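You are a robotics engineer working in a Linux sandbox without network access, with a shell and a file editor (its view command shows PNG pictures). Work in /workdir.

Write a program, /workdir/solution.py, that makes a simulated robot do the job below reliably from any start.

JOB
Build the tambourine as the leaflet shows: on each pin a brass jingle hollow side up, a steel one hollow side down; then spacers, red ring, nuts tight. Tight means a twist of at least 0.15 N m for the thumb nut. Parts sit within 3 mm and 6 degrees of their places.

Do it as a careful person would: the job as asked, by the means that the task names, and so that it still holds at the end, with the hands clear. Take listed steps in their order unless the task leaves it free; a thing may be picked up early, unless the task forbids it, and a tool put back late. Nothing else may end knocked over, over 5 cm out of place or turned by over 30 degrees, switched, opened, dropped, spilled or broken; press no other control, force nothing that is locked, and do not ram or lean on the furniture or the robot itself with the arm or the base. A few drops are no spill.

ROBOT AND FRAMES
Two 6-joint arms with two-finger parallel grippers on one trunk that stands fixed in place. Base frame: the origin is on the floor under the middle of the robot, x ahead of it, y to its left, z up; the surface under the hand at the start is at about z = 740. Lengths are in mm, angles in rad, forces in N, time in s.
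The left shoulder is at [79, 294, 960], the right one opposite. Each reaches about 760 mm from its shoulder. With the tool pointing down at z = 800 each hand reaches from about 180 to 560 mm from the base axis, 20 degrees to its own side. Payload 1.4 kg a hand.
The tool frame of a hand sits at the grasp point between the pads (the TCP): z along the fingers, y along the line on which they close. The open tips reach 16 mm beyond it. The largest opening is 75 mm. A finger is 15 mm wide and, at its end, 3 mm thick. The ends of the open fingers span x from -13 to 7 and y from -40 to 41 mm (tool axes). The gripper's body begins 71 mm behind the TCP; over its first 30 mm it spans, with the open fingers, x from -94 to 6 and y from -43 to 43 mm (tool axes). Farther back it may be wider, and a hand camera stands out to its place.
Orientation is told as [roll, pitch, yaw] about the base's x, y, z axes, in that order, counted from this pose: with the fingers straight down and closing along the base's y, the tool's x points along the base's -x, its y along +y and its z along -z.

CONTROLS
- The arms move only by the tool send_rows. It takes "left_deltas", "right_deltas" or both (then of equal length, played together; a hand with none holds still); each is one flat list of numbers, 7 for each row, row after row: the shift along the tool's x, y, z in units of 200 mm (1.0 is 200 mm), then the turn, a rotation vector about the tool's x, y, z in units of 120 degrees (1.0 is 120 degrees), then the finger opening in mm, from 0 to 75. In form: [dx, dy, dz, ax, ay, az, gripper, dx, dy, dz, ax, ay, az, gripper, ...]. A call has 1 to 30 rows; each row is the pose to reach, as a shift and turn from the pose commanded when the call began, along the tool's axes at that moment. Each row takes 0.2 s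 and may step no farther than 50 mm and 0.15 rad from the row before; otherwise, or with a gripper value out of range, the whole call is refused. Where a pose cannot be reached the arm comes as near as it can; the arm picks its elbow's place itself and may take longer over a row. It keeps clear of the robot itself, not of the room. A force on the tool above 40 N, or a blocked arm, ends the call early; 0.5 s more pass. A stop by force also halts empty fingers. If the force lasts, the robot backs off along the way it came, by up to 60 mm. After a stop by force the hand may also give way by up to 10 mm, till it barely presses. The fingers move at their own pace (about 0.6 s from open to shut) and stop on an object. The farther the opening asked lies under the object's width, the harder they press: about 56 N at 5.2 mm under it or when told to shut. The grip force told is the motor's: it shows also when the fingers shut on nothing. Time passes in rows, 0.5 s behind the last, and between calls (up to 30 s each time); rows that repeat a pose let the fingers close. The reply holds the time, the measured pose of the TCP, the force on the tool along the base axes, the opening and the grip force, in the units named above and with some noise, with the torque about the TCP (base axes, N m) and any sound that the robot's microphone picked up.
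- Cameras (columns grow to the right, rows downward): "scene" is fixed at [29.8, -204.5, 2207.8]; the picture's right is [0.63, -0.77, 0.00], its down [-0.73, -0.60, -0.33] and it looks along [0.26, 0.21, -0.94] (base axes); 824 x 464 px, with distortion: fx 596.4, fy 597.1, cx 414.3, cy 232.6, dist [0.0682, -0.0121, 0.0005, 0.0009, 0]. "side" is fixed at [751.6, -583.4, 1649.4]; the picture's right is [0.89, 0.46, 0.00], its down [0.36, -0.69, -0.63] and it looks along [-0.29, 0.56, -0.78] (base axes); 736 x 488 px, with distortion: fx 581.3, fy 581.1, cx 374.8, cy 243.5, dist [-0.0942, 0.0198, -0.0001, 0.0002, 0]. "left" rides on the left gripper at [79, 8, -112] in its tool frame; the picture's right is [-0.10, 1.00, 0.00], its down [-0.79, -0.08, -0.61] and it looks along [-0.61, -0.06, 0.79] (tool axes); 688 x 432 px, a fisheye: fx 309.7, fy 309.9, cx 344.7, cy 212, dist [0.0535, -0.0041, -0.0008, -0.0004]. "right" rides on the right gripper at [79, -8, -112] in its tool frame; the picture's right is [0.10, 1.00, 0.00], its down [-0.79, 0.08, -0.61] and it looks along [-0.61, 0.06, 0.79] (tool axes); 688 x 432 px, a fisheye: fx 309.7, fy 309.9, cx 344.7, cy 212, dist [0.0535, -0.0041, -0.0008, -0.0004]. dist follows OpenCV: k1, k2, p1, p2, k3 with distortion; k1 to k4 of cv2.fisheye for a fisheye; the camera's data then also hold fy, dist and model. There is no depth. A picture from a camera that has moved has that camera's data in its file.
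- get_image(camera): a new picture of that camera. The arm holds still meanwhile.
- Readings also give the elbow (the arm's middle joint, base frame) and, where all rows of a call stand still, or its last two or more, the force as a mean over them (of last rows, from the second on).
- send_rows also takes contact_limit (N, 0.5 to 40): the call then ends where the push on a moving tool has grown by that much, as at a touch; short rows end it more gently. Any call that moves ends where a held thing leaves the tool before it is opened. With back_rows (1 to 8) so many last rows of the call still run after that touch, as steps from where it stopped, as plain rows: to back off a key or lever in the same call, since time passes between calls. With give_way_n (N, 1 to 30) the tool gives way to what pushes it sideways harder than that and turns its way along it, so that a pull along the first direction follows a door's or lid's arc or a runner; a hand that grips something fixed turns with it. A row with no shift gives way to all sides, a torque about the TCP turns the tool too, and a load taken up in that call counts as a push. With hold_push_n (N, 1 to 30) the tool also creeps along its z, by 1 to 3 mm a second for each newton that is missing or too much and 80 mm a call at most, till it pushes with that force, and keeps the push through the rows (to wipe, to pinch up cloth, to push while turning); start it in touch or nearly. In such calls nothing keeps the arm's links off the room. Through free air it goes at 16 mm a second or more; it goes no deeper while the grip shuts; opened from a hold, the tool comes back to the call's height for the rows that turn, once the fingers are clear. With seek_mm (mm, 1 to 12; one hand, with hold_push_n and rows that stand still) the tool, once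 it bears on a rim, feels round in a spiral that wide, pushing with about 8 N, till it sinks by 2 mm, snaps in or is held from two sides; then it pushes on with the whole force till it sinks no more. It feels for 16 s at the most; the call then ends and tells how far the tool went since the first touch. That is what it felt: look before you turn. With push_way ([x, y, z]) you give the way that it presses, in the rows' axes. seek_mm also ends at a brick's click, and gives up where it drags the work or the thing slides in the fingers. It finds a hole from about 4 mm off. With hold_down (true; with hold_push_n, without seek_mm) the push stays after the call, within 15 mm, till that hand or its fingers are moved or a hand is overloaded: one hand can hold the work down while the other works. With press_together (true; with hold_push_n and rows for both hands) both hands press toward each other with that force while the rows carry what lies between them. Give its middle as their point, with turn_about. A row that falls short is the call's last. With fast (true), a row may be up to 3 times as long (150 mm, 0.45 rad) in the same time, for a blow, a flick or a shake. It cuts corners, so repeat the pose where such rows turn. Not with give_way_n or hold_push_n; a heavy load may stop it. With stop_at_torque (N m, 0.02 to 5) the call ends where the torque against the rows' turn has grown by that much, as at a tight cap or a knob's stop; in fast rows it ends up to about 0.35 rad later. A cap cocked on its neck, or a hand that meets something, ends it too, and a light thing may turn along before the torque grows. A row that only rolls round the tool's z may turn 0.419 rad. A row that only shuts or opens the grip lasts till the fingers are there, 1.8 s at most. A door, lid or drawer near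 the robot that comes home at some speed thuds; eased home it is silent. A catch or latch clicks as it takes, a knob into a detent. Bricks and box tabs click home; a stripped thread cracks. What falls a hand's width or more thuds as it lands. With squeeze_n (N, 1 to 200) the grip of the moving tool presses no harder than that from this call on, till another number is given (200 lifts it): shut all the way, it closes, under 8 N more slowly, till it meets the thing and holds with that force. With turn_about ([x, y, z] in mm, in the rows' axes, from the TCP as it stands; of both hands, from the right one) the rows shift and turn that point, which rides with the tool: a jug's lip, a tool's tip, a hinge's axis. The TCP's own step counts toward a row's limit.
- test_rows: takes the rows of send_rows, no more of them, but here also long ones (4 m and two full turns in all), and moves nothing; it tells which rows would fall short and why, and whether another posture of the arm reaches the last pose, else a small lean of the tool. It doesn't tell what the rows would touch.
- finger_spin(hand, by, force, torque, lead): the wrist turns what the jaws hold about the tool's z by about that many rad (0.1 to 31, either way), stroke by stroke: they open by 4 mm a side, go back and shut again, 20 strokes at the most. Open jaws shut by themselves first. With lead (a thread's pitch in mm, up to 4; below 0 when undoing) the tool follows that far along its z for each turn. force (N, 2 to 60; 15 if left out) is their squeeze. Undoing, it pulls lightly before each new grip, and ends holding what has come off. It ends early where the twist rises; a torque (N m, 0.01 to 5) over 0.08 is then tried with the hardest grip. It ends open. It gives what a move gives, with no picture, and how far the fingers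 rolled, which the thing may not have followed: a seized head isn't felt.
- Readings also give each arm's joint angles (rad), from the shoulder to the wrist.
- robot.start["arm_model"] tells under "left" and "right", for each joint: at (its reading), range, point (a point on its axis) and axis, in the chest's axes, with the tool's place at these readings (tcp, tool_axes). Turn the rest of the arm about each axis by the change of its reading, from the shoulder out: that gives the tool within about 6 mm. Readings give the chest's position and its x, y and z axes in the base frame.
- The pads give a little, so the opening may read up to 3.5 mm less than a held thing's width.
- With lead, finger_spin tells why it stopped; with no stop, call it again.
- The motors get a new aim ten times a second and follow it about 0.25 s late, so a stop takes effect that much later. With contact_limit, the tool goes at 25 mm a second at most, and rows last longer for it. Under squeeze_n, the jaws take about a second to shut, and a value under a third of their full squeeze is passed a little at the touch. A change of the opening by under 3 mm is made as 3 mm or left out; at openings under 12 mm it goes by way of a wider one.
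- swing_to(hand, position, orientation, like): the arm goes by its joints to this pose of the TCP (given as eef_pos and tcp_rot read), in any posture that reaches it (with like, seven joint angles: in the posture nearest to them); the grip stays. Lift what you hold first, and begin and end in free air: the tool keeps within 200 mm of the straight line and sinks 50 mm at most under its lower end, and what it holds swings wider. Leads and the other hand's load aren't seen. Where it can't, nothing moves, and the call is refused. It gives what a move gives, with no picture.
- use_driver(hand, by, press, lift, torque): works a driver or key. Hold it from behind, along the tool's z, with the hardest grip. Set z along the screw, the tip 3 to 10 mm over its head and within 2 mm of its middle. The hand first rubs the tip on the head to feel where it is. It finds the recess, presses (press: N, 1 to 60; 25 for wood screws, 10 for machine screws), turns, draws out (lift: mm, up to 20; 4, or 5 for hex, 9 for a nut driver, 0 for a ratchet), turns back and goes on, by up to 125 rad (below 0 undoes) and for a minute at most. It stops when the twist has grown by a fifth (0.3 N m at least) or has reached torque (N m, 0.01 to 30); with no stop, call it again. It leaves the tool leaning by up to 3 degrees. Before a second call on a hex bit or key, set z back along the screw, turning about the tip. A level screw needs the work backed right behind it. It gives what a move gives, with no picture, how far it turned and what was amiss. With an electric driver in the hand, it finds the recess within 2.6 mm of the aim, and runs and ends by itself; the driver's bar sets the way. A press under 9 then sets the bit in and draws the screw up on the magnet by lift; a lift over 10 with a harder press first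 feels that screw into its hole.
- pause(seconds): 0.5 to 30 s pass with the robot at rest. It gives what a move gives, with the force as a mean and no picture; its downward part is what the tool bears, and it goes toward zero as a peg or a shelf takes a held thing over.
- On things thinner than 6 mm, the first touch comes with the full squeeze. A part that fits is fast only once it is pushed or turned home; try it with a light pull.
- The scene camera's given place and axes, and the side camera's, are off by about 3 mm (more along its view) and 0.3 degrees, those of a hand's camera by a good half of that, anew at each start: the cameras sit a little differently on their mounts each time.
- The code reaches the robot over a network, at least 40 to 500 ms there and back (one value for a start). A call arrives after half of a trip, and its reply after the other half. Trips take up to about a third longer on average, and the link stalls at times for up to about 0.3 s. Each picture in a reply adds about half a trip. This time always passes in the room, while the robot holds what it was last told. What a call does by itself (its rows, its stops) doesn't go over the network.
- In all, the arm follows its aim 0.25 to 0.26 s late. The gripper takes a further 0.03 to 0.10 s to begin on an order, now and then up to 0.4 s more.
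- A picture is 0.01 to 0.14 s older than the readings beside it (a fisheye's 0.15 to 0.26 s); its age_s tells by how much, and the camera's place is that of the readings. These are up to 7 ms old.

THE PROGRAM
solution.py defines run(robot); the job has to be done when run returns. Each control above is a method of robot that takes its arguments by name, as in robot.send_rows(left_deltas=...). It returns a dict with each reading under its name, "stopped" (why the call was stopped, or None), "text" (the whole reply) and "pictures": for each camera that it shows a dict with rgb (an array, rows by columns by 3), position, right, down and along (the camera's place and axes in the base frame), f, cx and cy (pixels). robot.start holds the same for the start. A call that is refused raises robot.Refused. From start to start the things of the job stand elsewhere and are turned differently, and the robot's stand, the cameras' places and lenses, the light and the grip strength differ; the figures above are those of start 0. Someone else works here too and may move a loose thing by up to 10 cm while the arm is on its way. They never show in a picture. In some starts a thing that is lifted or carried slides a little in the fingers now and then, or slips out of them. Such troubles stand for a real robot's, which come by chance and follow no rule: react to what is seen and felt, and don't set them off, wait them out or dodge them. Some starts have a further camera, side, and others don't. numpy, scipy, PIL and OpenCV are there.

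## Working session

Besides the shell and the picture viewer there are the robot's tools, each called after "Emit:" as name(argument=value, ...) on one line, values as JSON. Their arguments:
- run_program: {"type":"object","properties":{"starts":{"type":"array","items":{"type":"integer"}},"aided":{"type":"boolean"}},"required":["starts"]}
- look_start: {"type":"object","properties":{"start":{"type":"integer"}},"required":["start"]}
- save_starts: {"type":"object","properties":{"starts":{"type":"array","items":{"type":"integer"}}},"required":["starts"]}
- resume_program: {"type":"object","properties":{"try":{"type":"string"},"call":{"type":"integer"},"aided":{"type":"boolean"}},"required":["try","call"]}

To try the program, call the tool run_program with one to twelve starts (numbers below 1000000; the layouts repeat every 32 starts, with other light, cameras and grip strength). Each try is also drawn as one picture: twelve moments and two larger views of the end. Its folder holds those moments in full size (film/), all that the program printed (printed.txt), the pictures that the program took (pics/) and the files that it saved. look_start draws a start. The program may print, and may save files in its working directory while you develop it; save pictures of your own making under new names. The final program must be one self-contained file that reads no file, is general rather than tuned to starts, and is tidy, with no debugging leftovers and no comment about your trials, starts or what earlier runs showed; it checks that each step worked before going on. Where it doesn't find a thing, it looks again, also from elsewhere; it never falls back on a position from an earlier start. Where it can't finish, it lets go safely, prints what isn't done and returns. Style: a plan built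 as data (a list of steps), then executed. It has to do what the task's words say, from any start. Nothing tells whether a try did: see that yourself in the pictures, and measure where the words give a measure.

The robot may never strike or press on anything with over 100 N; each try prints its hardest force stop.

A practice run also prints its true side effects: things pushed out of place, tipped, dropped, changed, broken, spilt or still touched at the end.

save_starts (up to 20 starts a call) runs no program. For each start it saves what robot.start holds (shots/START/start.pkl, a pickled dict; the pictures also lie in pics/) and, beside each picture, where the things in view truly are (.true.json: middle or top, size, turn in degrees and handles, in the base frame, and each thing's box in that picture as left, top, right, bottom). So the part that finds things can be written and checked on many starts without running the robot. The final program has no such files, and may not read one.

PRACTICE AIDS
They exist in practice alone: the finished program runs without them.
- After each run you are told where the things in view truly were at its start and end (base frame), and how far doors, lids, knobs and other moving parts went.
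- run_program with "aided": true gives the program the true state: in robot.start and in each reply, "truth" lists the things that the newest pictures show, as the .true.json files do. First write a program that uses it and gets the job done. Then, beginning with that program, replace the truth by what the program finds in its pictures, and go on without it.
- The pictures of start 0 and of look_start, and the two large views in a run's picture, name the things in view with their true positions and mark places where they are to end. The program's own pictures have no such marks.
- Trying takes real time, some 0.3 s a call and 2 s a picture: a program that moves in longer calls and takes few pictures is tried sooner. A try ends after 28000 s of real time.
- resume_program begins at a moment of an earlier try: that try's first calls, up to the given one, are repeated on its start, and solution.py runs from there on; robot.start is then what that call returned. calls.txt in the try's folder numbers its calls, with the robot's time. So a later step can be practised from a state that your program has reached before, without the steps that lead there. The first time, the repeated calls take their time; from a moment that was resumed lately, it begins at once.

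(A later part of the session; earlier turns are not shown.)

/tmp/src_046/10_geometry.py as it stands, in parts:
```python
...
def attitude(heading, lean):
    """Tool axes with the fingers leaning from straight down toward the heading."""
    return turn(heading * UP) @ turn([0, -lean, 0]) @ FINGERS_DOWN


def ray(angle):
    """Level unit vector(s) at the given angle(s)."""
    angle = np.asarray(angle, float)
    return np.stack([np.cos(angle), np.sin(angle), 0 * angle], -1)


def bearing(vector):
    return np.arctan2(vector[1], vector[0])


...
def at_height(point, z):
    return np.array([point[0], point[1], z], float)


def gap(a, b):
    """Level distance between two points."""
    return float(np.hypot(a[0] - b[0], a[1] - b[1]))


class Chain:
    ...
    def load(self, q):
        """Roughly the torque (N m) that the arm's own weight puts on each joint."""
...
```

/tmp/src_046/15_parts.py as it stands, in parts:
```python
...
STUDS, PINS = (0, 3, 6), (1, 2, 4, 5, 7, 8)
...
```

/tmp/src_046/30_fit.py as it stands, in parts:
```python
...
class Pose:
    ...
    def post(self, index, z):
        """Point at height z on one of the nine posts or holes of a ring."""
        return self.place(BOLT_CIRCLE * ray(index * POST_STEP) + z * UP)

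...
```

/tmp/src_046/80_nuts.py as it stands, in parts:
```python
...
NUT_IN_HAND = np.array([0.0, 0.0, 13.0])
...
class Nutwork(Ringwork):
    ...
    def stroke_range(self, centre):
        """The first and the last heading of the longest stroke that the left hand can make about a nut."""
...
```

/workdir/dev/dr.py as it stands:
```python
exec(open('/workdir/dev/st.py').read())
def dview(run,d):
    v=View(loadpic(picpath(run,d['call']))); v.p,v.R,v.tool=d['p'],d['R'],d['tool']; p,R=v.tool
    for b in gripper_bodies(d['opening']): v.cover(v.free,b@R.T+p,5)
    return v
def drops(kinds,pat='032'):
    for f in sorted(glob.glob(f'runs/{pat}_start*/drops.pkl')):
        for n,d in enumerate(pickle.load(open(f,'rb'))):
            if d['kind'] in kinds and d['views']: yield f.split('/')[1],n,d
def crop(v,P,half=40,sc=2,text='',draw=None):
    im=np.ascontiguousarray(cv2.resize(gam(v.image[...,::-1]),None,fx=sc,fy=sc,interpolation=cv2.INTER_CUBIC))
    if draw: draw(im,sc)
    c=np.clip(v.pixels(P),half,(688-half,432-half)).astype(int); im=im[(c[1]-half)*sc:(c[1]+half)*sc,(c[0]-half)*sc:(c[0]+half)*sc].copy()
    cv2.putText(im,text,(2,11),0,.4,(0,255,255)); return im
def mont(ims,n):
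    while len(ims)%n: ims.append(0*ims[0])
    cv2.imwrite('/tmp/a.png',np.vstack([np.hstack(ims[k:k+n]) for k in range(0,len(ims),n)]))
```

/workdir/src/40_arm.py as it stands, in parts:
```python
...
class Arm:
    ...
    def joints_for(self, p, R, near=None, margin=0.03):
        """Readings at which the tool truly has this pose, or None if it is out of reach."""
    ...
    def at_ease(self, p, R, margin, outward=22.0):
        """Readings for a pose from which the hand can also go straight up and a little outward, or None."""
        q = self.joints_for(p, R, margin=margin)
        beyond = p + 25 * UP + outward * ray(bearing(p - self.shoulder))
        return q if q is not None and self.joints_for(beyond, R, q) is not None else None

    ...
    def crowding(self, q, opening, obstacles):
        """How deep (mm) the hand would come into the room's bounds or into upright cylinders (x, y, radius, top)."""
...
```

```bash
cd /workdir; ls runs | tail -14; ls runs/046_start68; grep -n "home\|studied\|STEP\|TROUBLE" runs/046_start68/log.txt | cut -c1-170 | head -70; for d in runs/046_start*; do echo $d $(grep -m1 " home " $d/log.txt | cut -c1-80) $(grep "studied" $d/log.txt | tail -1 | cut -c1-70); done
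```

```text
045_start26
045_start58
046_start154
046_start68
046_start69
046_start72
046_start77
046_start78
046_start80
046_start83
046_start86
046_start87
046_start92
046_start93
calls.txt
film
film.png
log.txt
pics
printed.txt
records.pkl
solution.py
state_1.pkl
state_10.pkl
state_11.pkl
state_12.pkl
state_13.pkl
state_14.pkl
state_15.pkl
state_16.pkl
state_17.pkl
state_18.pkl
state_19.pkl
state_2.pkl
state_20.pkl
state_21.pkl
state_22.pkl
state_23.pkl
state_24.pkl
state_25.pkl
state_26.pkl
state_27.pkl
state_3.pkl
state_4.pkl
state_5.pkl
state_6.pkl
state_7.pkl
state_8.pkl
state_9.pkl
state_home.pkl
1:0 STEP find the pin ring 0 call 0
15:35 studied left [523.   26.5 740. ] -3.624227714859099 [   0.7   -8.7   -8.9 -140.1   -9.5   46. ] [-34.    9.5   2.8]
17:35 STEP move the pin ring within reach of both hands 0 call 15
18:38 home [340.   8. 740.] 74.18677324489565
47:120 STEP calibrate the left arm on the pin ring 0 call 57
69:172 studied left [331.6  14.9 740. ] 13.609430473257376 [   0.6  -11.1   -2.9 -142.    -1.6   63.2] [-34.5   6.9   2.5]
71:172 STEP calibrate the right arm on the pin ring 0 call 74
93:219 studied right [331.5  15.  740. ] 14.037805409365978 [ -0.4  -6.4  -6.3  -6.7  -4.2 -15.5] [-2.2 -0.9  0.2]
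94:219 SAVED home call 90
96:219 STEP put a brass jingle on pin 1 0 call 90
116:252 STEP put a brass jingle on pin 2 0 call 109
138:289 STEP put a brass jingle on pin 4 0 call 130
158:322 STEP put a brass jingle on pin 5 0 call 149
178:356 STEP put a brass jingle on pin 7 0 call 168
198:389 STEP put a brass jingle on pin 8 0 call 187
218:423 STEP put a steel jingle on pin 1 0 call 207
240:461 STEP put a steel jingle on pin 2 0 call 228
263:500 STEP put a steel jingle on pin 4 0 call 250
286:538 STEP put a steel jingle on pin 5 0 call 271
309:582 STEP put a steel jingle on pin 7 0 call 294
332:624 STEP put a steel jingle on pin 8 0 call 316
354:665 STEP put a spacer on stud 0 0 call 338
375:708 STEP put a spacer on stud 3 0 call 361
396:747 STEP put a spacer on stud 6 0 call 383
465:862 STEP put the red ring on 0 call 456
506:922 STEP seat the red ring on the spacers 0 call 487
510:930 STEP screw a nut tight on stud 0 0 call 490
594:1186 TROUBLE the nut on stud 0 does not get tight 
595:1186 STEP screw a nut tight on stud 0 1 call 622
669:1409 TROUBLE the nut on stud 0 does not get tight 
670:1409 STEP screw a nut tight on stud 0 2 call 751
741:1622 TROUBLE the left hand cannot reach [441.  51. 802.] 
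742:1622 STEP screw a nut tight on stud 0 3 call 870
744:1627 TROUBLE the left hand stopped: stopped in row 14 (left hand): the arm was blocked; the commanded pose is now the measured one 
745:1627 STEP screw a nut tight on stud 0 4 call 872
762:1663 STEP screw a nut tight on stud 3 0 call 898
933:2091 STEP screw a nut tight on stud 6 0 call 1183
1077:2496 STEP try the nut on stud 0 again 0 call 1446
1087:2523 STEP try the nut on stud 3 again 0 call 1460
1097:2541 STEP try the nut on stud 6 again 0 call 1472
1107:2559 STEP draw the hands back 0 call 1484
runs/046_start154 40 home [344. 124. 740.] 118.80726705806589 208 studied right [336.3 124.6 740. ] 10.795572570769176 [ 1.2 1. -4
runs/046_start68 38 home [340. 8. 740.] 74.18677324489565 219 studied right [331.5 15. 740. ] 14.037805409365978 [ -0.4 -6.4
runs/046_start69 49 home [344. 36. 740.] 26.88679622641132 216 studied right [335.5 44.4 740. ] 0.8073283916455993 [ 0.5 -2.
runs/046_start72 44 home [344. 36. 740.] 1.886796226411321 174 studied right [349. 37.2 740. ] 13.88147099135595 [ -1. 0.3
runs/046_start77 44 home [340. 160. 740.] 147.6460956720749 200 studied right [347.7 146.1 740. ] 14.521274140895391 [ -2.4 -0.8
runs/046_start78 155 home [344. 80. 740.] 58.61487765856065 302 studied right [339.3 87.4 740. ] 7.269147639186412 [ 2.4 -3.1 -6.
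runs/046_start80 47 home [344. 76. 740.] 30.416442921551496 188 studied right [338.6 81.9 740. ] 8.95675814848799 [-2.7 -5.1 -1.
runs/046_start83 44 home [340. 40. 740.] 3.4 173 studied right [344.5 34.1 740. ] 7.937780749661401 [-0.9 -5. -1.
runs/046_start86 42 home [344. 36. 740.] 26.88679622641132 259 studied right [334.2 43.8 740. ] -23.633667712101328 [ -0.9 -3.3
runs/046_start87 41 home [344. 36. 740.] 1.886796226411321 161 studied right [350.4 37.1 740. ] 13.894319471070263 [ 0.1 -5.
runs/046_start92 44 home [344. 36. 740.] 1.886796226411321 171 studied right [341.9 29.8 740. ] 6.357286302946104 [ 0.7 -4.6
runs/046_start93 41 home [344. 184. 740.] 116.80428074347277 165 studied right [354.9 187.5 740. ] 12.899251051714177 [ 2.4 -3.8 -1
```

```bash
cd /workdir; sed -n 505,600p runs/046_start68/log.txt | cut -c1-190; sed -n 16,46p runs/046_start68/log.txt | cut -c1-200
```

```text
922 SAVED 20 call 487
922 STEP seat the red ring on the spacers 0 call 487
930   approach left [-1.6 -2.6 -2.1 -4.4 -1.5 -0.4] [ 1.7 -1.1  1.7]
930    capped 0.93 353 5 [1.  2.1 0.6] [ 0.  -0.  -0.1] None
930 SAVED 21 call 490
930 STEP screw a nut tight on stud 0 0 call 490
934    lying 1.0 92 [-3.8  0.9 -3.4]
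934    lying 1.0 92 [ 1.8 -0.6 -3.4]
934   fetch left nut [368. 282.] lean 0.0 1.0 92 [-4.6  1.  -1.7] None
938   approach left [ 1.2 -4.1  3.1 -5.9  0.4  3.4] [ 1.  -0.5  0.6]
938    lying 0.92 85 [ 0.9  1.  -1.2]
938   around [ 0.  -1.6  0. ]
942   touch 1.5 [-0.2  0.5  5.3]
942    lying 0.96 51 [-0.   0.2 -1.5]
944   closed 22.2 [0.1 1.6 7. ]
951   approach left [ 0.   4.7 -4.6  1.8  1.9  0.7] [ 0.5  0.1 -1.1]
951     held 1.37 32 [0.1 0.3 7. ] [-2.4 -1.4]
951     ring 0.94 214 5 [ 2.3 -1.2 -0.7] [-0.1  0.1  0.2]
951    hover [47.8 -0.2 50.2] [ 4.8 -3.  21.8]
953       nudge [-0.  50.2] [ 0.6  0.4 -1.2  0.6 -0.2 50.9]
956    dip 9 [-0.4 -0.1 -2.1] [-2.3  1.6  4.6]
957    dip 13 [-0.9 -0.3 -2.1] [-3.4  1.9  6.1]
957    contact [-0.9 -0.3 -2.1] 1.0 33 [ 0.1  0.1 -0.3] depth 0.0
965    stroke 29 6 0.0 [ 1.7 -0.1  8.5] [-26. -13.   2.] False
977   approach left [ 0.6 -1.   2.6 -1.9  1.1  2.3] [-0.1 -0.  -0.2]
977     ring 0.96 201 3 [ 0.5  0.1 -1. ] [-0.1  0.1 -0.1]
977    nut 0.99 91 [ 0.4 -0.  52.7] [-0.2 -1.  14.4] [335.1  14.5 739. ] yaw 14.5
983    stroke 8 6 0.0 [ 2.1 -1.4 11.1] [53. 13.  2.] False
995   approach left [ -0.4   5.1 -12.3   7.1  -0.1  -3.6] [ 0.9 -0.3  0.6]
995     ring 0.92 285 5 [ 3.7 -0.7  0.7] [0.  0.  1.3]
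995    nut 0.92 85 [ 0.1 -0.  52.5] [ 1.2  2.2 12.1] [338.8  13.8 740.7] yaw 15.8
1000    stroke 8 6 0.0 [0.4 0.7 6.5] [-57. -38.   2.] False
1013   approach left [-2.  -0.4  4.9 -4.  -0.4 -1.9] [-0.  1. -1.]
1013     ring 0.94 193 3 [-3.8  4.3 -0.8] [-0.1  0.1 -1.3]
1013    nut 0.98 90 [ 0.4 -0.  52.3] [-0.1  3.3 13.7] [335.   18.1 739.2] yaw 14.5
1017   approach left [ 1.5 -0.4  1.   0.6  3.  -0.4] [-0.5  0.  -0.2]
1017     ring 0.95 196 3 [-0.4 -0.2 -1. ] [-0.1  0.  -0. ]
1017    nut 0.92 85 [ 0.3 -0.1 52.4] [ 0.3 -0.2 12.9] [334.5  17.9 739. ] yaw 14.4
1023    stroke 7 6 0.0 [0.  0.5 6.9] [52. 39.  6.] False
1035   approach left [-0.1 -9.2 10.9 -7.1  1.7 -0.5] [0.4 0.1 1.6]
1035     ring 0.91 278 7 [ 3.7 -1.3  0.7] [-0.   0.1  0.3]
1035    nut 0.96 88 [ 0.2  0.  52.7] [-1.6  2.7 12.6] [338.3  16.6 740.7] yaw 14.7
1040    stroke 9 6 0.0 [ 1.  -0.4  5.9] [-19. -16.   0.] False
1048   approach left [ 1.2 -3.7  2.7 -1.9 -1.3  4.1] [-0.4 -0.9  1. ]
1048     ring 0.92 286 5 [-0.2 -0.1  0.7] [ 0.1  0.  -0.2]
1048    nut 0.87 80 [ 0.2 -0.2 52.4] [ 0.2  0.2 14.1] [338.   16.5 740.7] yaw 14.5
1053    stroke 8 6 0.0 [1.2 1.5 6.3] [-58. -34.   1.] False
1066   approach left [-1.6 -9.1 10.5 -6.8 -1.1  1.2] [0.1 0.6 1.7]
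1066     ring 0.93 194 3 [-3.1  3.5 -0.9] [-0.   0.  -0.6]
1066    nut 0.99 91 [ 0.4 -0.2 51.7] [-0.9  3.4 17.1] [335.   20.  739.1] yaw 13.9
1069   approach left [-2.  -1.5  2.   7.7 -2.8 -1.6] [-1.7  1.5  0.3]
1069     ring 0.95 196 3 [-0.5 -1.1 -0.9] [-0.   0.1 -0. ]
1069    nut 0.96 88 [ 0.4 -0.2 51.7] [ 1.9 -2.2 13.3] [334.5  18.9 739.1] yaw 13.9
1075    stroke 7 6 0.0 [-0.4  1.   7.4] [39. 29.  4.] False
1087   approach left [-0.8  7.7 -9.2  5.7 -0.9 -0.4] [ 0.1  0.3 -1.3]
1087     ring 0.92 270 6 [5.  0.7 0.9] [-0.   0.1  0.2]
1087    nut 0.9 83 [ 0.3 -0.  52.2] [-0.4  4.8  9.4] [339.5  19.6 740.9] yaw 14.1
1091   approach left [ 0.4 -9.1 12.  -8.2 -1.2  1.8] [-0.1 -0.5  1.3]
1091     ring 0.91 268 5 [ 0.5 -0.7  0.8] [-0. -0. -0.]
1091    nut 0.89 82 [ 0.1 -0.  52.1] [-0.3  0.4 14.3] [339.9  18.9 740.8] yaw 14.1
1096    stroke 9 6 0.0 [0.9 1.6 4.6] [-56. -32.   4.] False
1109   approach left [ 0.1 -1.1 -0.9  0.   1.   0.8] [ 0.5 -0.1  0.7]
1109     ring 0.92 193 3 [-2.8  6.1 -1. ] [-0.1  0.1 -2. ]
1109    nut 0.96 88 [ 0.4 -0.1 51.4] [-2.1  3.3 16.4] [337.2  25.  739. ] yaw 12.0
1113   approach left [-0.1 -2.   3.2 -2.2  3.4 -0.6] [0.1 0.6 0. ]
1113     ring 0.93 188 3 [-0.9 -0.3 -1.2] [-0.   0.  -0.1]
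1113    nut 0.98 90 [ 0.5 -0.1 51.3] [ 1.5  0.5 13.2] [336.3  24.7 738.8] yaw 11.9
1118    stroke 7 6 0.0 [ 1.2 -1.4  9.9] [47. 32.  6.] False
1130   approach left [ 1.9 -4.   5.1 -2.2  2.3  2.9] [-0.6 -0.3  0.7]
1130     ring 0.9 256 5 [ 4.5 -0.8  0.6] [-0.   0.1  0.4]
1130    nut 0.86 79 [ 0.3  0.  52. ] [-0.9  4.7 11.4] [340.8  23.9 740.6] yaw 12.3
1134   approach left [-0.9 10.5  0.6  7.5 -0.2  1. ] [-2.7  2.4 -4.6]
1134     ring 0.91 266 5 [ 0.1  0.3 -0.5] [ 0.2  0.4 -0. ]
1134    nut 0.88 81 [ 0.7 -0.3 52.1] [-3.4  2.5  9.6] [340.9  24.2 739.5] yaw 12.3
1138   approach left [  0.1   5.7 -14.4   7.6   0.3   3.2] [ 0.7 -0.6  0.8]
1138     ring 0.9 261 6 [ 1.8 -2.5  1.1] [-0.   0.  -0.1]
1138    nut 0.89 82 [ 0.2  0.  51.7] [-1.9  0.1 12. ] [342.7  21.7 741.1] yaw 12.1
1144    stroke 9 6 0.0 [0.5 1.5 6. ] [-42. -39.   7.] False
1156   approach left [ 2.   2.5 -8.1  5.6  3.   1.7] [ 0.5 -0.8  0.7]
1156     ring 0.94 195 3 [-4.7  5.2 -0.9] [-0.   0.1 -0.7]
1156    nut 0.98 82 [ 0.5 -0.2 51.2] [-2.4  6.1 16.3] [337.9  26.8 739.1] yaw 11.4
1160   approach left [-0.5  0.5 -2.5  3.7  2.8  0.3] [0.2 0.7 0.3]
1160     ring 0.93 190 3 [-0.2 -0.2 -1. ] [-0.1  0.  -0. ]
1160    nut 0.95 87 [ 0.5 -0.2 51.1] [ 1.   0.1 13.4] [337.7  26.6 739. ] yaw 11.3
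1165    stroke 7 6 0.0 [-0.3  0.9  6.4] [45. 25.  7.] False
1177   approach left [-0.9 -6.2  6.7 -6.5  0.1 -2.2] [ 0.9 -0.   1.2]
1177     ring 0.89 254 5 [ 4.1 -0.8  0.6] [0.  0.1 0.6]
1177    nut 0.91 84 [ 0.3 -0.  51.7] [-0.5  2.7 11.9] [341.8  25.8 740.6] yaw 11.9
1182    stroke 9 1.5 [-7.6 -2.6  0. ] [ 4.1 -0.1  2.1] [-5. 12.  3.] False
1186 TROUBLE the nut on stud 0 does not get tight 
1186 STEP screw a nut tight on stud 0 1 call 622
1192 overview {'pin ring': [[169.0, -472.0]], 'steel jingle': [[212.0, 294.0]], 'nut': [[452.0, 447.0], [508.0, 437.0]]}
1200   approach left [-1.9 -2.2  5.  -8.1 -2.5 -2.1] [ 0.9  0.1 -0.1]
1200     ring 0.93 192 3 [-4.6  2.4 -1. ] [-0.1  0.1  0.2]
1200    nut 0.92 85 [ 0.5 -0.2 50.8] [-0.4  5.6 16.5] [337.1  28.2 739. ] yaw 12.1
1204   approach left [-0.7 -2.6  6.  -4.8 -2.9  2.4] [-0.3 -0.  -0.1]
35 SAVED 1 call 15
35 STEP move the pin ring within reach of both hands 0 call 15
38 home [340.   8. 740.] 74.18677324489565
45    lying 0.96 76 [ 2.6 -3.2  2.3]
45    lying 0.96 76 [0.3 1.1 2.3]
45   fetch left spacer [347. -51.] lean 0.0 0.96 76 [ 2.3 -3.7  1.1] None
49   approach left [-0.3 -2.7  4.6 -5.4  0.8  1.7] [ 0.4 -0.1  0.2]
49    lying 0.94 74 [-0.2  0.2  1.3]
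49   around [1.  0.1 0. ]
53   touch -0.9 [-1.1  2.3  1.2]
53    lying 0.98 39 [ 1.4 -1.2  0.8]
55   closed 14.8 [-2.1  0.9  7.6]
56   put spacer [416. 156. 740.] lean -0.00 0 depth 8.4 heading 0.00
65   approach left [ 0.7 -1.   3.6 -1.7  2.1  0.8] [-0.6  0.3 -0.3]
74    lying 0.89 70 [1.6 1.4 0.8]
74    lying 0.89 70 [-0.7  1.   0.8]
74   fetch left spacer [366.  62.] lean 0.0 0.89 70 [1.7 1.2 0.4] None
78   approach left [-0.3  1.5 -2.9  0.3  0.6  0.3] [ 0.6 -0.2 -0.1]
78    lying 0.96 76 [-1.3 -0.9 -0.1]
78   around [2.  0.7 0. ]
82   touch -0.9 [-0.3  1.   3.7]
82    lying 0.98 51 [ 0.  -0.5 -0.1]
84   closed 14.4 [-1.1 -2.   7.7]
85   put spacer [352. 176. 740.] lean -0.01 0 depth 8.3 heading 0.00
90   approach left [-2.6  8.8 -6.   2.6  0.5 -1.4] [ 0.4  1.  -1.9]
100   lift pin ring 0.77 151 [-0.9 -2.8 -1.1] lean 0.0
104   approach left [-2.   2.9 -3.8  0.6 -1.4 -3.2] [ 0.7  0.6 -0.4]
106   tips -0.4218048388902389 [-1.3  0.5  0.8]
107   closed 21.5
115   approach left [  2.   -2.8   9.3  20.7  -1.3 -13.3] [-7.3  5.  -0.8]
120 SAVED 2 call 57
```

View /workdir/runs/046_start68/film.png

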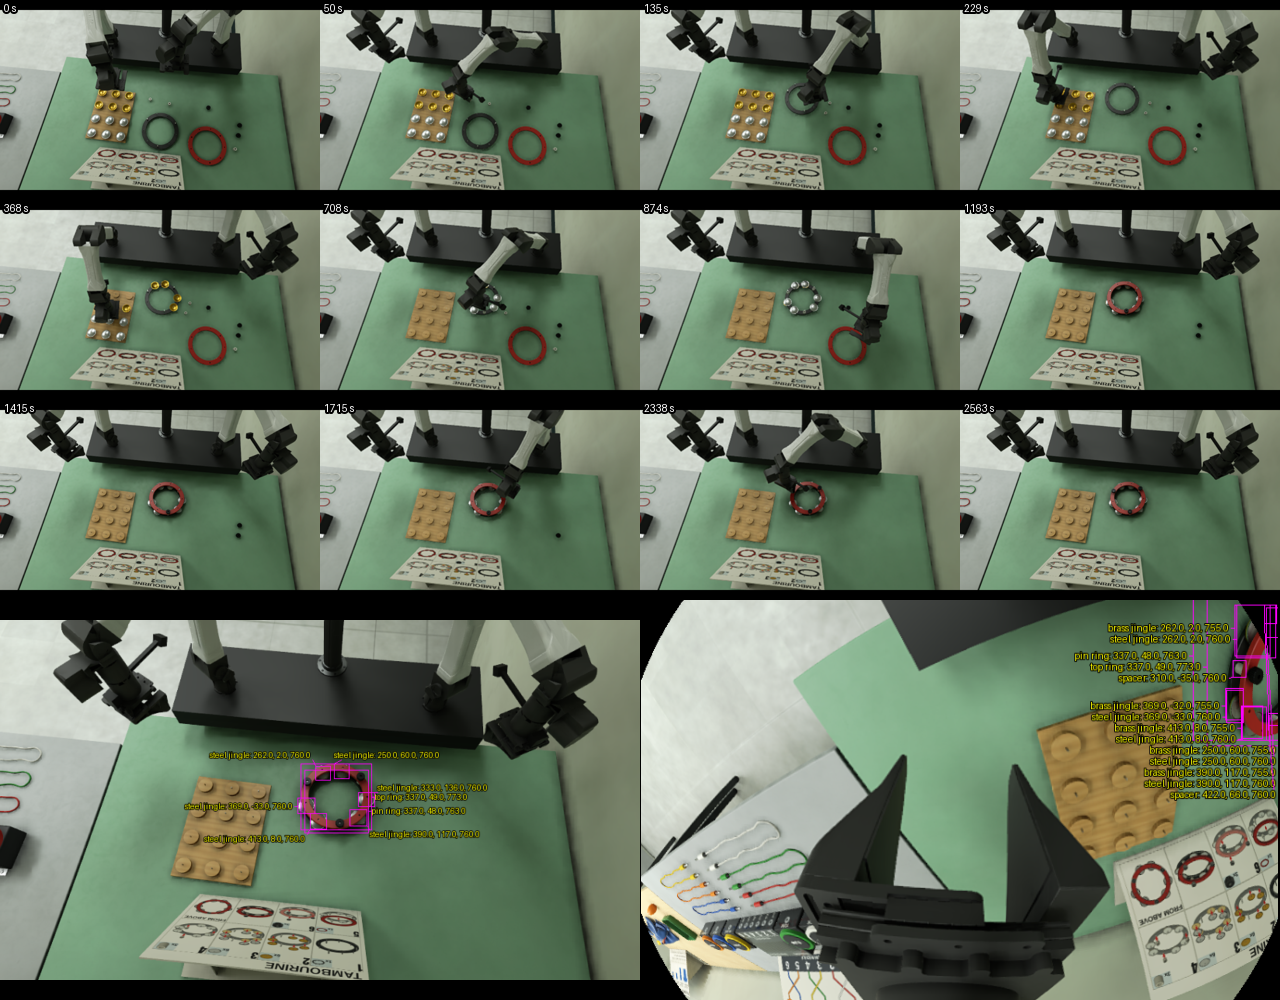

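```bash
cd /workdir; cat dev/lib.py | head -60; cat dev/st.py | head -40; cat dev/xc.py
```

```text
import glob,pickle,sys,json
_g=globals()
for f in sorted(glob.glob('/workdir/src/*.py')): exec(compile(open(f).read(),f,'exec'),_g)
np.set_printoptions(precision=2,suppress=True,linewidth=200)
def loadpic(path):
    d=json.load(open(path.replace('.png','.json'))); d['rgb']=cv2.imread(path)[...,::-1].copy(); return d
def nominal_mount(side):
    y=1 if side=='left' else -1
    al=np.array([-0.6095,-0.0592*y,0.7906]); ri=np.array([-0.0975*y,0.9952,0]); al/=norm(al); ri-=al*(ri@al); ri/=norm(ri)
    return np.array([79.3,8.*y,-112]),np.array([ri,np.cross(al,ri),al]).T
def gam(im): return (255*(np.clip(im,0,255)/255.)**0.7).astype(np.uint8)
def overlay(v,outline,test,f,sc=2,box=None,reach=2):
    pts,al,ou,w=outline((v.p-f.t)@f.R); px,n,found,seen=find_edges(v,f.place(pts),al@f.R.T,ou@f.R.T,reach,test); u=v.pixels(f.place(pts))
    im=cv2.resize(gam(v.image[...,::-1]),None,fx=sc,fy=sc,interpolation=cv2.INTER_CUBIC); im=np.ascontiguousarray(im)
    for a,b,nn,g,s,ww in zip(u,px,n,found,seen,w):
        if not (g or s): continue
        q=tuple(np.round((a+.5)*sc-.5).astype(int).tolist()); m=(b-a)@nn
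        cv2.circle(im,q,1,((0,255,255) if ww>.5 else (255,255,0)) if g else (0,0,255),-1)
        if g: cv2.line(im,q,tuple(np.round((a+.5)*sc-.5+nn*m*15).astype(int).tolist()),(255,0,255),1)
    return im
def rough_ring(v,near,reach):
    m,fr,P=plan_view(v,np.clip(1-np.abs(v.matness)/0.6,0,1)*2-.4,near,748,120+reach,2.)
    g=radii(120,2.); K=((g>76)&(g<98))*1.; K-=((g>55)&(g<120)&(K==0))*.3
    S=cv2.filter2D(m*fr,-1,K)[60:-60,60:-60]; return P[60:-60,60:-60][np.unravel_index(S.argmax(),S.shape)]
def dot(im,v,P,sc,col=(0,0,255),r=2):
    for u in np.atleast_2d(v.pixels(np.array(P))): cv2.circle(im,tuple(np.round((u+.5)*sc-.5).astype(int).tolist()),r,col,-1)
def handview(path,op):
    side='left' if 'left' in path else 'right'; v=View(loadpic(path)); mp,mR=nominal_mount(side); R=v.R@mR.T; p=v.p-R@mp; v.tool=p,R
    for b in gripper_bodies(op): v.cover(v.free,b@R.T+p,5)
    return v

def picpath(run,call):
    calls=[int(l.split()[0]) for l in open(f'/workdir/runs/{run}/calls.txt') if 'get_image' in l]
    pics=sorted((f for f in glob.glob(f'/workdir/runs/{run}/pics/*.png') if int(f.split('/')[-1].split('_')[0])>0),key=lambda f:int(f.split('/')[-1].split('_')[0]))
    return pics[len(pics)-len(calls)+calls.index(call)]
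exec(open('/workdir/dev/lib.py').read())
import os; os.chdir('/tmp'); exec(open('/workdir/dev/xc.py').read()); os.chdir('/workdir')
def say(*a): print(*a)
np.set_printoptions(precision=1,suppress=True,linewidth=200)

import pickle,traceback,copy,os
LOG=open('log.txt','w'); CLOCK=[0]; CALLS=[0]; CAP=[3000]; RECORDS=[]
def say(*a): print(f'{CLOCK[0]:.0f}',*a,file=LOG,flush=True)
np.set_printoptions(precision=1,suppress=True,linewidth=200)
def plain(x): return dict(t=x.t,R=x.R) if isinstance(x,Pose) else x
def record(**k):
    RECORDS.append({a:plain(b) for a,b in k.items()}); pickle.dump(RECORDS,open('records.pkl','wb'))
def truth_of(v,name,near):
    c=[t for t in (v.truth or []) if t['name']==name]
    return min(c,key=lambda t:gap(t['centre'],near)) if c else None
class Counting:
    def __init__(s,r): s.r=r; s.start=r.start; s.Refused=r.Refused
    def __getattr__(s,n):
        f=getattr(s.r,n)
        def g(*a,**k):
            CALLS[0]+=1
            if CLOCK[0]>CAP[0]: say('CAPPED'); raise TimeoutError()
            return f(*a,**k)
        return g
def freeze(x):
    if isinstance(x,Counting): return ('ROBOT',)
    if isinstance(x,(Pose,View,Chain,Arm,Bench)):
        d=dict(x.__dict__)
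        if isinstance(x,View):
            d.pop('colours',None); d.pop('slopes',None) 
            if d['image'].ndim==3:
                d['image']=cv2.imencode('.jpg',d['image'].astype(np.uint8))[1].tobytes(); d['free']=cv2.imencode('.png',d['free'].astype(np.uint8))[1].tobytes(); d['matness']=cv2.imencode('.jpg',np.clip(d['matness']*30+170,0,255).astype(np.uint8))[1].tobytes()
        return ('OBJ',type(x).__name__,freeze(d))
    if isinstance(x,Counter): return ('CNT',dict(x))
    if isinstance(x,Lying): return ('LYI',[freeze(v) for v in x])
    if isinstance(x,dict): return {k:freeze(v) for k,v in x.items() if k!='arms'}
    if isinstance(x,list): return [freeze(v) for v in x]
    if isinstance(x,Sighting): return ('SIG',[freeze(v) for v in x])
    if isinstance(x,tuple): return ('TUP',[freeze(v) for v in x])
    return x
def thaw(x,robot):
    if isinstance(x,tuple):
        if x[0]=='ROBOT': return robot
        if x[0]=='SIG': return Sighting(*(thaw(v,robot) for v in x[1]))
        if x[0]=='CNT': return Counter(x[1])
        if x[0]=='LYI': return Lying(*(thaw(v,robot) for v in x[1]))
        if x[0]=='TUP': return tuple(thaw(v,robot) for v in x[1])
        o=object.__new__(globals()[x[1]]); o.__dict__.update(thaw(x[2],robot))
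        if x[1]=='View':
            if isinstance(o.image,bytes):
                o.image,o.free,o.matness=(cv2.imdecode(np.frombuffer(b,np.uint8),-1) for b in(o.image,o.free,o.matness)); o.matness=(o.matness-170.)/30
            for k in('image','free','matness'): setattr(o,k,getattr(o,k).astype(np.float32))
        return o
    if isinstance(x,dict): return {k:thaw(v,robot) for k,v in x.items()}
    if isinstance(x,list): return [thaw(v,robot) for v in x]
    return x
def save(J,name):
    pickle.dump((CALLS[0],freeze(J)),open(f'state_{name}.pkl','wb')); say('SAVED',name,'call',CALLS[0])
def load(robot,path):
    CALLS[0],f=pickle.load(open(path,'rb')); return upgrade(thaw(f,robot))
def attempt(f,*a,n=3):
    for k in range(n):
        say('STEP',f.__name__,a,k,'call',CALLS[0])
        try: return f(*a) or True
        except Trouble as e: say('TROUBLE',e)
def upgrade(J):
    for k,v in dict(ring_lost=False,tight=set(),mirages={k:[] for k in LOOKS},astray=Counter(),lost_at=MIDDLE,bosses=[],second_try=False,lifted_from=None).items(): J.__dict__.setdefault(k,v)
    J.arms=(J.left,J.right)
    if ('left','nut') not in getattr(J,'depth_errors',{}): J.depth_errors={(a.side,k):[0.0] for a in J.arms for k in PARTS}
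    for a in J.arms:
        for k,v in dict(wall=NEAREST_WALL,midlines=[],rises=[],shunned=[],goal=None).items(): a.__dict__.setdefault(k,v)
    return J
```

```bash
cd /workdir; cat > /tmp/r1.py <<'E'
exec(open('/workdir/dev/st.py').read())
np.set_printoptions(precision=2,suppress=True,linewidth=200)
for run in sorted(glob.glob('runs/046_start*')):
    try: J=load(None,run+'/state_21.pkl')
    except Exception as e: print(run,e); continue
    a=J.left; out=[]
    for d in (420,430,440,445,450,455,460,470):
        c=at_height(a.shoulder+d*ray(-0.6),793)
        try: f,l=J.stroke_range(c); out.append(round(f-l,1))
        except Trouble: out.append(0)
    print(run,np.round(a.zero*1000),[round(gap(J.ring.post(i,0),a.shoulder)) for i in STUDS],out)
J=load(None,'runs/046_start68/state_21.pkl'); a=J.left
print(a.chain.range.T)
c=J.ring.post(0,793-740); facing=bearing(c-a.shoulder)
for h in np.arange(1.8,-1.81,-0.3):
    R=attitude(facing+h,0); p=c-R@NUT_IN_HAND
    q=a.joints_for(p,R,margin=-1); print(round(h,1),q, a.at_ease(p,R,0.07,6) is not None, q is not None and a.crowding(q,44,[]))
E
python /tmp/r1.py
```

```text
runs/046_start154 [ -1. -11.  -0.   4.  24.  40.] [396, 246, 360] [np.float64(3.6), np.float64(3.6), np.float64(3.6), np.float64(3.6), np.float64(3.6), np.float64(3.6), np.float64(3.6), np.float64(3.6)]
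runs/046_start68 [   1.  -11.   -3. -142.   -2.   63.] [443, 307, 444] [np.float64(3.6), np.float64(3.6), np.float64(1.2), np.float64(1.0), np.float64(0.8), np.float64(0.7), np.float64(0.6), 0]
runs/046_start69 [ -1.  -7.   0.  -8. -10.  32.] [443, 293, 404] [np.float64(3.6), np.float64(3.6), np.float64(3.6), np.float64(3.6), np.float64(3.6), np.float64(3.6), np.float64(3.6), np.float64(3.6)]
runs/046_start72 [ -0.  -6.  -3.  11. -10.  33.] [445, 304, 436] [np.float64(3.6), np.float64(3.6), np.float64(3.6), np.float64(3.6), np.float64(3.6), np.float64(3.6), np.float64(3.6), np.float64(3.6)]
runs/046_start77 [ -1. -11.  -1.  47.  28.  57.] [395, 245, 357] [np.float64(3.6), np.float64(3.6), np.float64(3.6), np.float64(3.6), np.float64(3.6), np.float64(3.6), np.float64(3.6), np.float64(3.6)]
runs/046_start78 [ -0.  -9.   1. -19.  66.  -4.] [416, 267, 383] [np.float64(3.6), np.float64(3.6), np.float64(3.6), np.float64(3.6), np.float64(3.6), np.float64(3.6), np.float64(3.6), np.float64(3.6)]
runs/046_start80 [ -2. -13.   2.  -3.  24. -22.] [419, 270, 387] [np.float64(3.6), np.float64(3.6), np.float64(3.6), np.float64(3.6), np.float64(3.6), np.float64(3.6), np.float64(3.6), np.float64(3.6)]
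runs/046_start83 [  1. -12.   6.  51.  58.  42.] [450, 305, 430] [np.float64(3.6), np.float64(3.6), np.float64(3.6), np.float64(3.6), np.float64(3.6), np.float64(3.6), np.float64(3.6), np.float64(3.6)]
runs/046_start86 [ -1.  -9.   5. -17.  41.  13.] [426, 288, 426] [np.float64(3.6), np.float64(3.6), np.float64(3.6), np.float64(3.6), np.float64(3.6), np.float64(3.6), np.float64(3.6), np.float64(3.6)]
runs/046_start87 [ -0.  -5.  -2.   9.  30. -16.] [445, 304, 437] [np.float64(3.6), np.float64(3.6), np.float64(3.6), np.float64(3.6), np.float64(3.6), np.float64(3.6), np.float64(3.6), np.float64(3.6)]
runs/046_start92 [ -0.  -9.   3. -24.   0.  23.] [452, 306, 430] [np.float64(3.6), np.float64(3.6), np.float64(3.6), np.float64(3.6), np.float64(3.6), np.float64(3.6), np.float64(3.6), np.float64(1.4)]
runs/046_start93 [  1. -13.   3. -16.  18.  52.] [390, 240, 333] [np.float64(3.6), np.float64(3.6), np.float64(3.6), np.float64(3.6), np.float64(3.6), np.float64(3.6), np.float64(3.6), np.float64(3.6)]
[[-2.58 -1.54  0.03 -1.54  0.03 -2.06]
 [ 3.02  2.06  3.05  1.54  3.11  2.06]]
1.8 [0.51 0.92 1.21 1.16 1.57 1.61] True 0.0
1.5 [0.51 0.98 1.1  1.21 1.57 1.31] True 0.0
1.2 [0.52 1.04 0.98 1.27 1.57 1.02] True 0.0
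0.9 [0.54 1.1  0.86 1.33 1.57 0.74] True 0.0
0.6 [0.56 1.16 0.75 1.38 1.57 0.46] False 0.0
0.3 [0.58 1.2  0.66 1.42 1.57 0.18] False 0.0
-0.0 [ 0.61  1.21  0.64  1.44  1.57 -0.09] False 0.0
-0.3 [ 0.63  1.19  0.68  1.42  1.57 -0.37] False 0.0
-0.6 [ 0.65  1.15  0.77  1.37  1.57 -0.64] False 0.0
-0.9 [ 0.67  1.09  0.88  1.32  1.57 -0.92] True 0.0
-1.2 [ 0.69  1.03  1.    1.26  1.57 -1.21] True 0.0
-1.5 [ 0.7   0.96  1.12  1.2   1.57 -1.5 ] True 0.0
-1.8 [ 0.69  0.9   1.23  1.15  1.57 -1.8 ] True 0.0
```

```bash
cd /workdir; cat dev/ed.py; grep -n "block\|inspected\|TROUBLE\|STEP screw\|closed\| put " runs/046_start154/log.txt | sed -n '/STEP screw/,$p' | cut -c1-170 | head -60; python - <<'E'
import pickle
R=pickle.load(open('/workdir/runs/046_start154/records.pkl','rb'))
for r in R:
    if 'peek' in r: print(r['peek'],r['call'],r['place'].round())
E
ls dev; grep -ln "peek" dev/*
```

```text
def sub(f,*pairs):
    s=open(f).read()
    for a,b in pairs:
        assert a in s,(f,a); s=s.replace(a,b)
    open(f,'w').write(s)
def cut(f,a,b,new=''):
    s=open(f).read(); i=s.index(a); j=s.index(b,i) if b else len(s); open(f,'w').write(s[:i]+new+s[j:])
552:1113 STEP screw a nut tight on stud 0 0 call 539
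561:1127   closed 22.3 [1.6 1.9 6.2]
629:1384 STEP screw a nut tight on stud 3 0 call 660
638:1399   closed 22.6 [-2.4  0.6  6.2]
697:1637 STEP screw a nut tight on stud 6 0 call 771
709:1662   closed 13.3 [ 6.9  0.3 16. ]
710:1663   put nut [468. 464. 740.] lean 0.84 0 depth 14.2 heading -0.00
715:1692   block [90.5 95.8 84.4]
719:1714   block [78.7 76.7 73.8]
723:1714   inspected 0.92 [469.7 464.3 749.5] [  0.  -0. 100.]
729:1728   closed 23.2 [-0.8 -0.4  6.2]
754:1776 TROUBLE no nut shows on stud 6 
755:1776 STEP screw a nut tight on stud 6 1 call 832
771:1822   block [118.1 116.7 100.8]
773:1828   block [100.8 103.5 115.2]
777:1828   inspected 0.6 [268.8  58.  751.6] [-50.   86.6   0. ]
785:1838 TROUBLE the left hand stopped: stopped in row 6 (left hand): the held thing left the tool; the commanded pose is now the measured one 
786:1838 STEP screw a nut tight on stud 6 2 call 857
802:1887   block [112.4 111.2  96.8]
804:1894   block [100.2 102.4 114.3]
808:1894   inspected 0.6 [265.6  52.4 751.6] [-64.3  76.6  -0. ]
813:1904 TROUBLE the left hand is held up on its way to [248.  80. 757.] 
814:1904 STEP screw a nut tight on stud 6 3 call 882
830:1951   block [112.9 111.4  97.6]
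832:1957   block [101.3 103.9 115.1]
836:1957   inspected 0.6 [266.8  50.9 751.6] [-34.2  94.    0. ]
838:1960 TROUBLE the left hand stopped: stopped in row 10 (left hand): the force on the tool passed its limit at 40 N (the readings are from after the stop); the commande
839:1960 STEP screw a nut tight on stud 6 4 call 904
855:2011   block [114.6 112.9  98.1]
857:2017   block [101.2 103.7 115.3]
861:2017   inspected 0.6 [265.7  52.6 751.6] [-64.3  76.6  -0. ]
875:2050 TROUBLE the right hand is held up on its way to [317.  34. 762.] 
876:2050 STEP screw a nut tight on stud 6 5 call 937
892:2099   block [116.5 115.2  98.4]
894:2105   block [101.1 103.3 115.3]
898:2105   inspected 0.6 [265.2  52.1 751.6] [-64.3  76.6  -0. ]
912:2138 TROUBLE the right hand is held up on its way to [327.  36. 759.] 
913:2138 STEP screw a nut tight on stud 6 6 call 969
929:2187   block [114.8 113.1  98.1]
931:2193   block [101.8 104.3 115.1]
935:2193   inspected 0.6 [265.6  52.  751.6] [ 76.6 -64.3   0. ]
940:2212 TROUBLE the right hand is held up on its way to [302.  50. 757.] 
941:2212 STEP screw a nut tight on stud 6 7 call 995
957:2262   block [116.2 114.4  98.2]
959:2268   block [101.5 103.7 115.5]
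963:2268   inspected 0.6 [265.4  52.2 751.6] [-34.2  94.    0. ]
965:2271 TROUBLE the left hand stopped: stopped in row 10 (left hand): the force on the tool passed its limit at 40 N (the readings are from after the stop); the commande
False 343 [ 489. -273.  740.]
False 345 [ 489. -273.  740.]
False 347 [ 489. -273.  740.]
False 363 [413.  76. 740.]
False 365 [413.  76. 740.]
False 367 [413.  76. 740.]
False 372 [ 514. -262.  740.]
False 374 [ 514. -262.  740.]
False 376 [ 514. -262.  740.]
False 389 [414.  80. 740.]
False 391 [414.  80. 740.]
False 393 [414.  80. 740.]
False 398 [ 512. -262.  740.]
False 400 [ 512. -262.  740.]
False 402 [ 512. -262.  740.]
False 792 [466. 464. 740.]
False 794 [466. 464. 740.]
False 796 [466. 464. 740.]
True 799 [470. 464. 740.]
True 801 [470. 464. 740.]
True 803 [470. 464. 740.]
False 837 [307.  40. 740.]
False 839 [307.  40. 740.]
False 841 [307.  40. 740.]
False 846 [296.  42. 740.]
False 848 [296.  42. 740.]
False 850 [296.  42. 740.]
True 852 [295.  40. 740.]
False 864 [309.  39. 740.]
False 866 [309.  39. 740.]
False 868 [309.  39. 740.]
False 873 [296.  24. 740.]
False 875 [296.  24. 740.]
False 877 [296.  24. 740.]
True 879 [295.  34. 740.]
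False 888 [302.  38. 740.]
False 890 [302.  38. 740.]
False 892 [302.  38. 740.]
False 897 [296.  24. 740.]
False 899 [296.  24. 740.]
False 901 [296.  24. 740.]
True 903 [295.  34. 740.]
False 911 [302.  38. 740.]
False 913 [302.  38. 740.]
False 915 [302.  38. 740.]
False 920 [296.  24. 740.]
False 922 [296.  24. 740.]
False 924 [296.  24. 740.]
True 926 [294.  36. 740.]
False 943 [301.  38. 740.]
False 945 [301.  38. 740.]
False 947 [301.  38. 740.]
False 952 [296.  24. 740.]
False 954 [296.  24. 740.]
False 956 [296.  24. 740.]
True 958 [293.  35. 740.]
False 975 [301.  37. 740.]
False 977 [301.  37. 740.]
False 979 [301.  37. 740.]
False 984 [296.  24. 740.]
False 986 [296.  24. 740.]
False 988 [296.  24. 740.]
True 990 [293.  35. 740.]
False 1001 [301.  37. 740.]
False 1003 [301.  37. 740.]
False 1005 [301.  37. 740.]
False 1010 [296.  24. 740.]
False 1012 [296.  24. 740.]
False 1014 [296.  24. 740.]
True 1016 [293.  35. 740.]
D.pkl
base.py
c1.png
c1.py
c2.py
c3.py
c4.py
crop.py
d1.py
d10.py
d2.py
d3.py
d4.py
d5.py
d6.py
d7.py
d8.py
d9.py
dr.py
drop.py
ds.py
e1.py
e2.py
e3.py
e4.py
e5.py
e6.py
ed.py
f1.py
f2.py
f3.py
f4.py
f5.py
fit0.py
fits.pkl
fits2.pkl
from.txt
g1.py
h1.py
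h2.py
h3.py
h4.py
h5.py
h6.py
i1.py
i2.py
i3.py
i4.py
i5.py
i6.py
i7.py
k1.py
k2.py
k3.py
k4.py
k5.py
k6.py
k7.py
k8.py
kin.py
lib.py
m1.png
m1.py
m2.png
m2.py
m3.py
mont.py
old_arm.py
plot.py
pp.py
pz.py
pz2.py
r1.py
r2.py
s1.py
s2.py
s3.py
src_ctx9
st.py
sum.sh
t1.py
t10.py
t11.py
t12.py
t2.py
t3.py
t4.py
t5.py
t6.py
t7.py
t8.py
t9.py
vis0.py
x1.py
x2.py
x3.py
x4.py
x5.py
x6.py
x7.py
x8.py
x9.py
xc.py
xr.py
y1.py
y2.py
y3.py
y4.py
y5.py
y6.py
y7.py
z1.py
dev/fits.pkl
dev/i6.py
dev/i7.py
dev/y1.pygrep: dev/src_ctx9: Is a directory
```

```bash
cd /workdir; head -8 runs/046_start154/calls.txt | cut -c1-400; cat dev/xr.py; cat dev/i7.py; cat final.sh; ls runs/046_start154/pics | head; cat runs/046_start154/pics/863_left.json | head -c 900
```

```text
1 0.9 s swing_to
2 2.8 s send_rows
3 3.5 s swing_to
4 5.3 s send_rows
5 5.4 s get_image
6 7.3 s get_image
7 15.6 s send_rows
8 15.6 s get_image
def run(robot):
    robot=Counting(robot); first=0
    s=open('/workdir/dev/from.txt').read().split()
    if s:
        J=load(robot,f'/workdir/runs/{s[0]}/state_{s[1]}.pkl'); first=int(s[2]) if len(s)>2 else int(s[1])
    else: J=Job(robot)
    last=int(s[3]) if len(s)>3 else 99
    for n,step in enumerate(PLAN):
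        if n<first or n>last: continue
        if n==4: save(J,'home')
        if n>0: save(J,n)
        if not perform(J,step):
            J.give_up(); say('GAVE UP',n); return
    say('DONE')
exec(open('/workdir/dev/dr.py').read())
ims=[]
for call,op in ((61,75),(63,43),(65,43)):
    v=handview(picpath('040_start0',call),op)
    P=spot(v,'nut',np.array([246,299,740.]),60,.1)[0][0]
    for d in ((0,0,0),(4,0,0),(-4,0,0),(0,4,0),(0,-4,0)):
        s=see_lying(v,standing('nut',P+d),4.,.3); print(s.t)
for run in ('040_start1','040_start2'):
    R=pickle.load(open(f'runs/{run}/records.pkl','rb')); G={}
    for d in R:
        if 'peek' in d: G.setdefault((d['peek'],tuple(d['place'])),[]).append(dview(run,d))
    for (low,P),vs in G.items(): print(run,low,len(vs),end=' '); fallen_block(vs,'nut',at_height(P,740))
#!/bin/sh
cd /workdir; cat src/*.py | grep -v '# DEV$' > solution.py; python -m py_compile solution.py
000_left.json
000_left.png
000_right.json
000_right.png
000_scene.json
000_scene.png
000_side.json
000_side.png
006_side.json
006_side.png
{"position": [410.6, 591.9, 819.3], "right": [0.8956, 0.4327, 0.1038], "down": [-0.0135, -0.2068, 0.9783], "along": [0.4448, -0.8775, -0.1793], "f": 309.7, "cx": 344.7, "cy": 212.0, "fy": 309.9, "dist": [0.0535, -0.0041, -0.0008, -0.0004], "model": "fisheye", "age_s": 0.182}
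```

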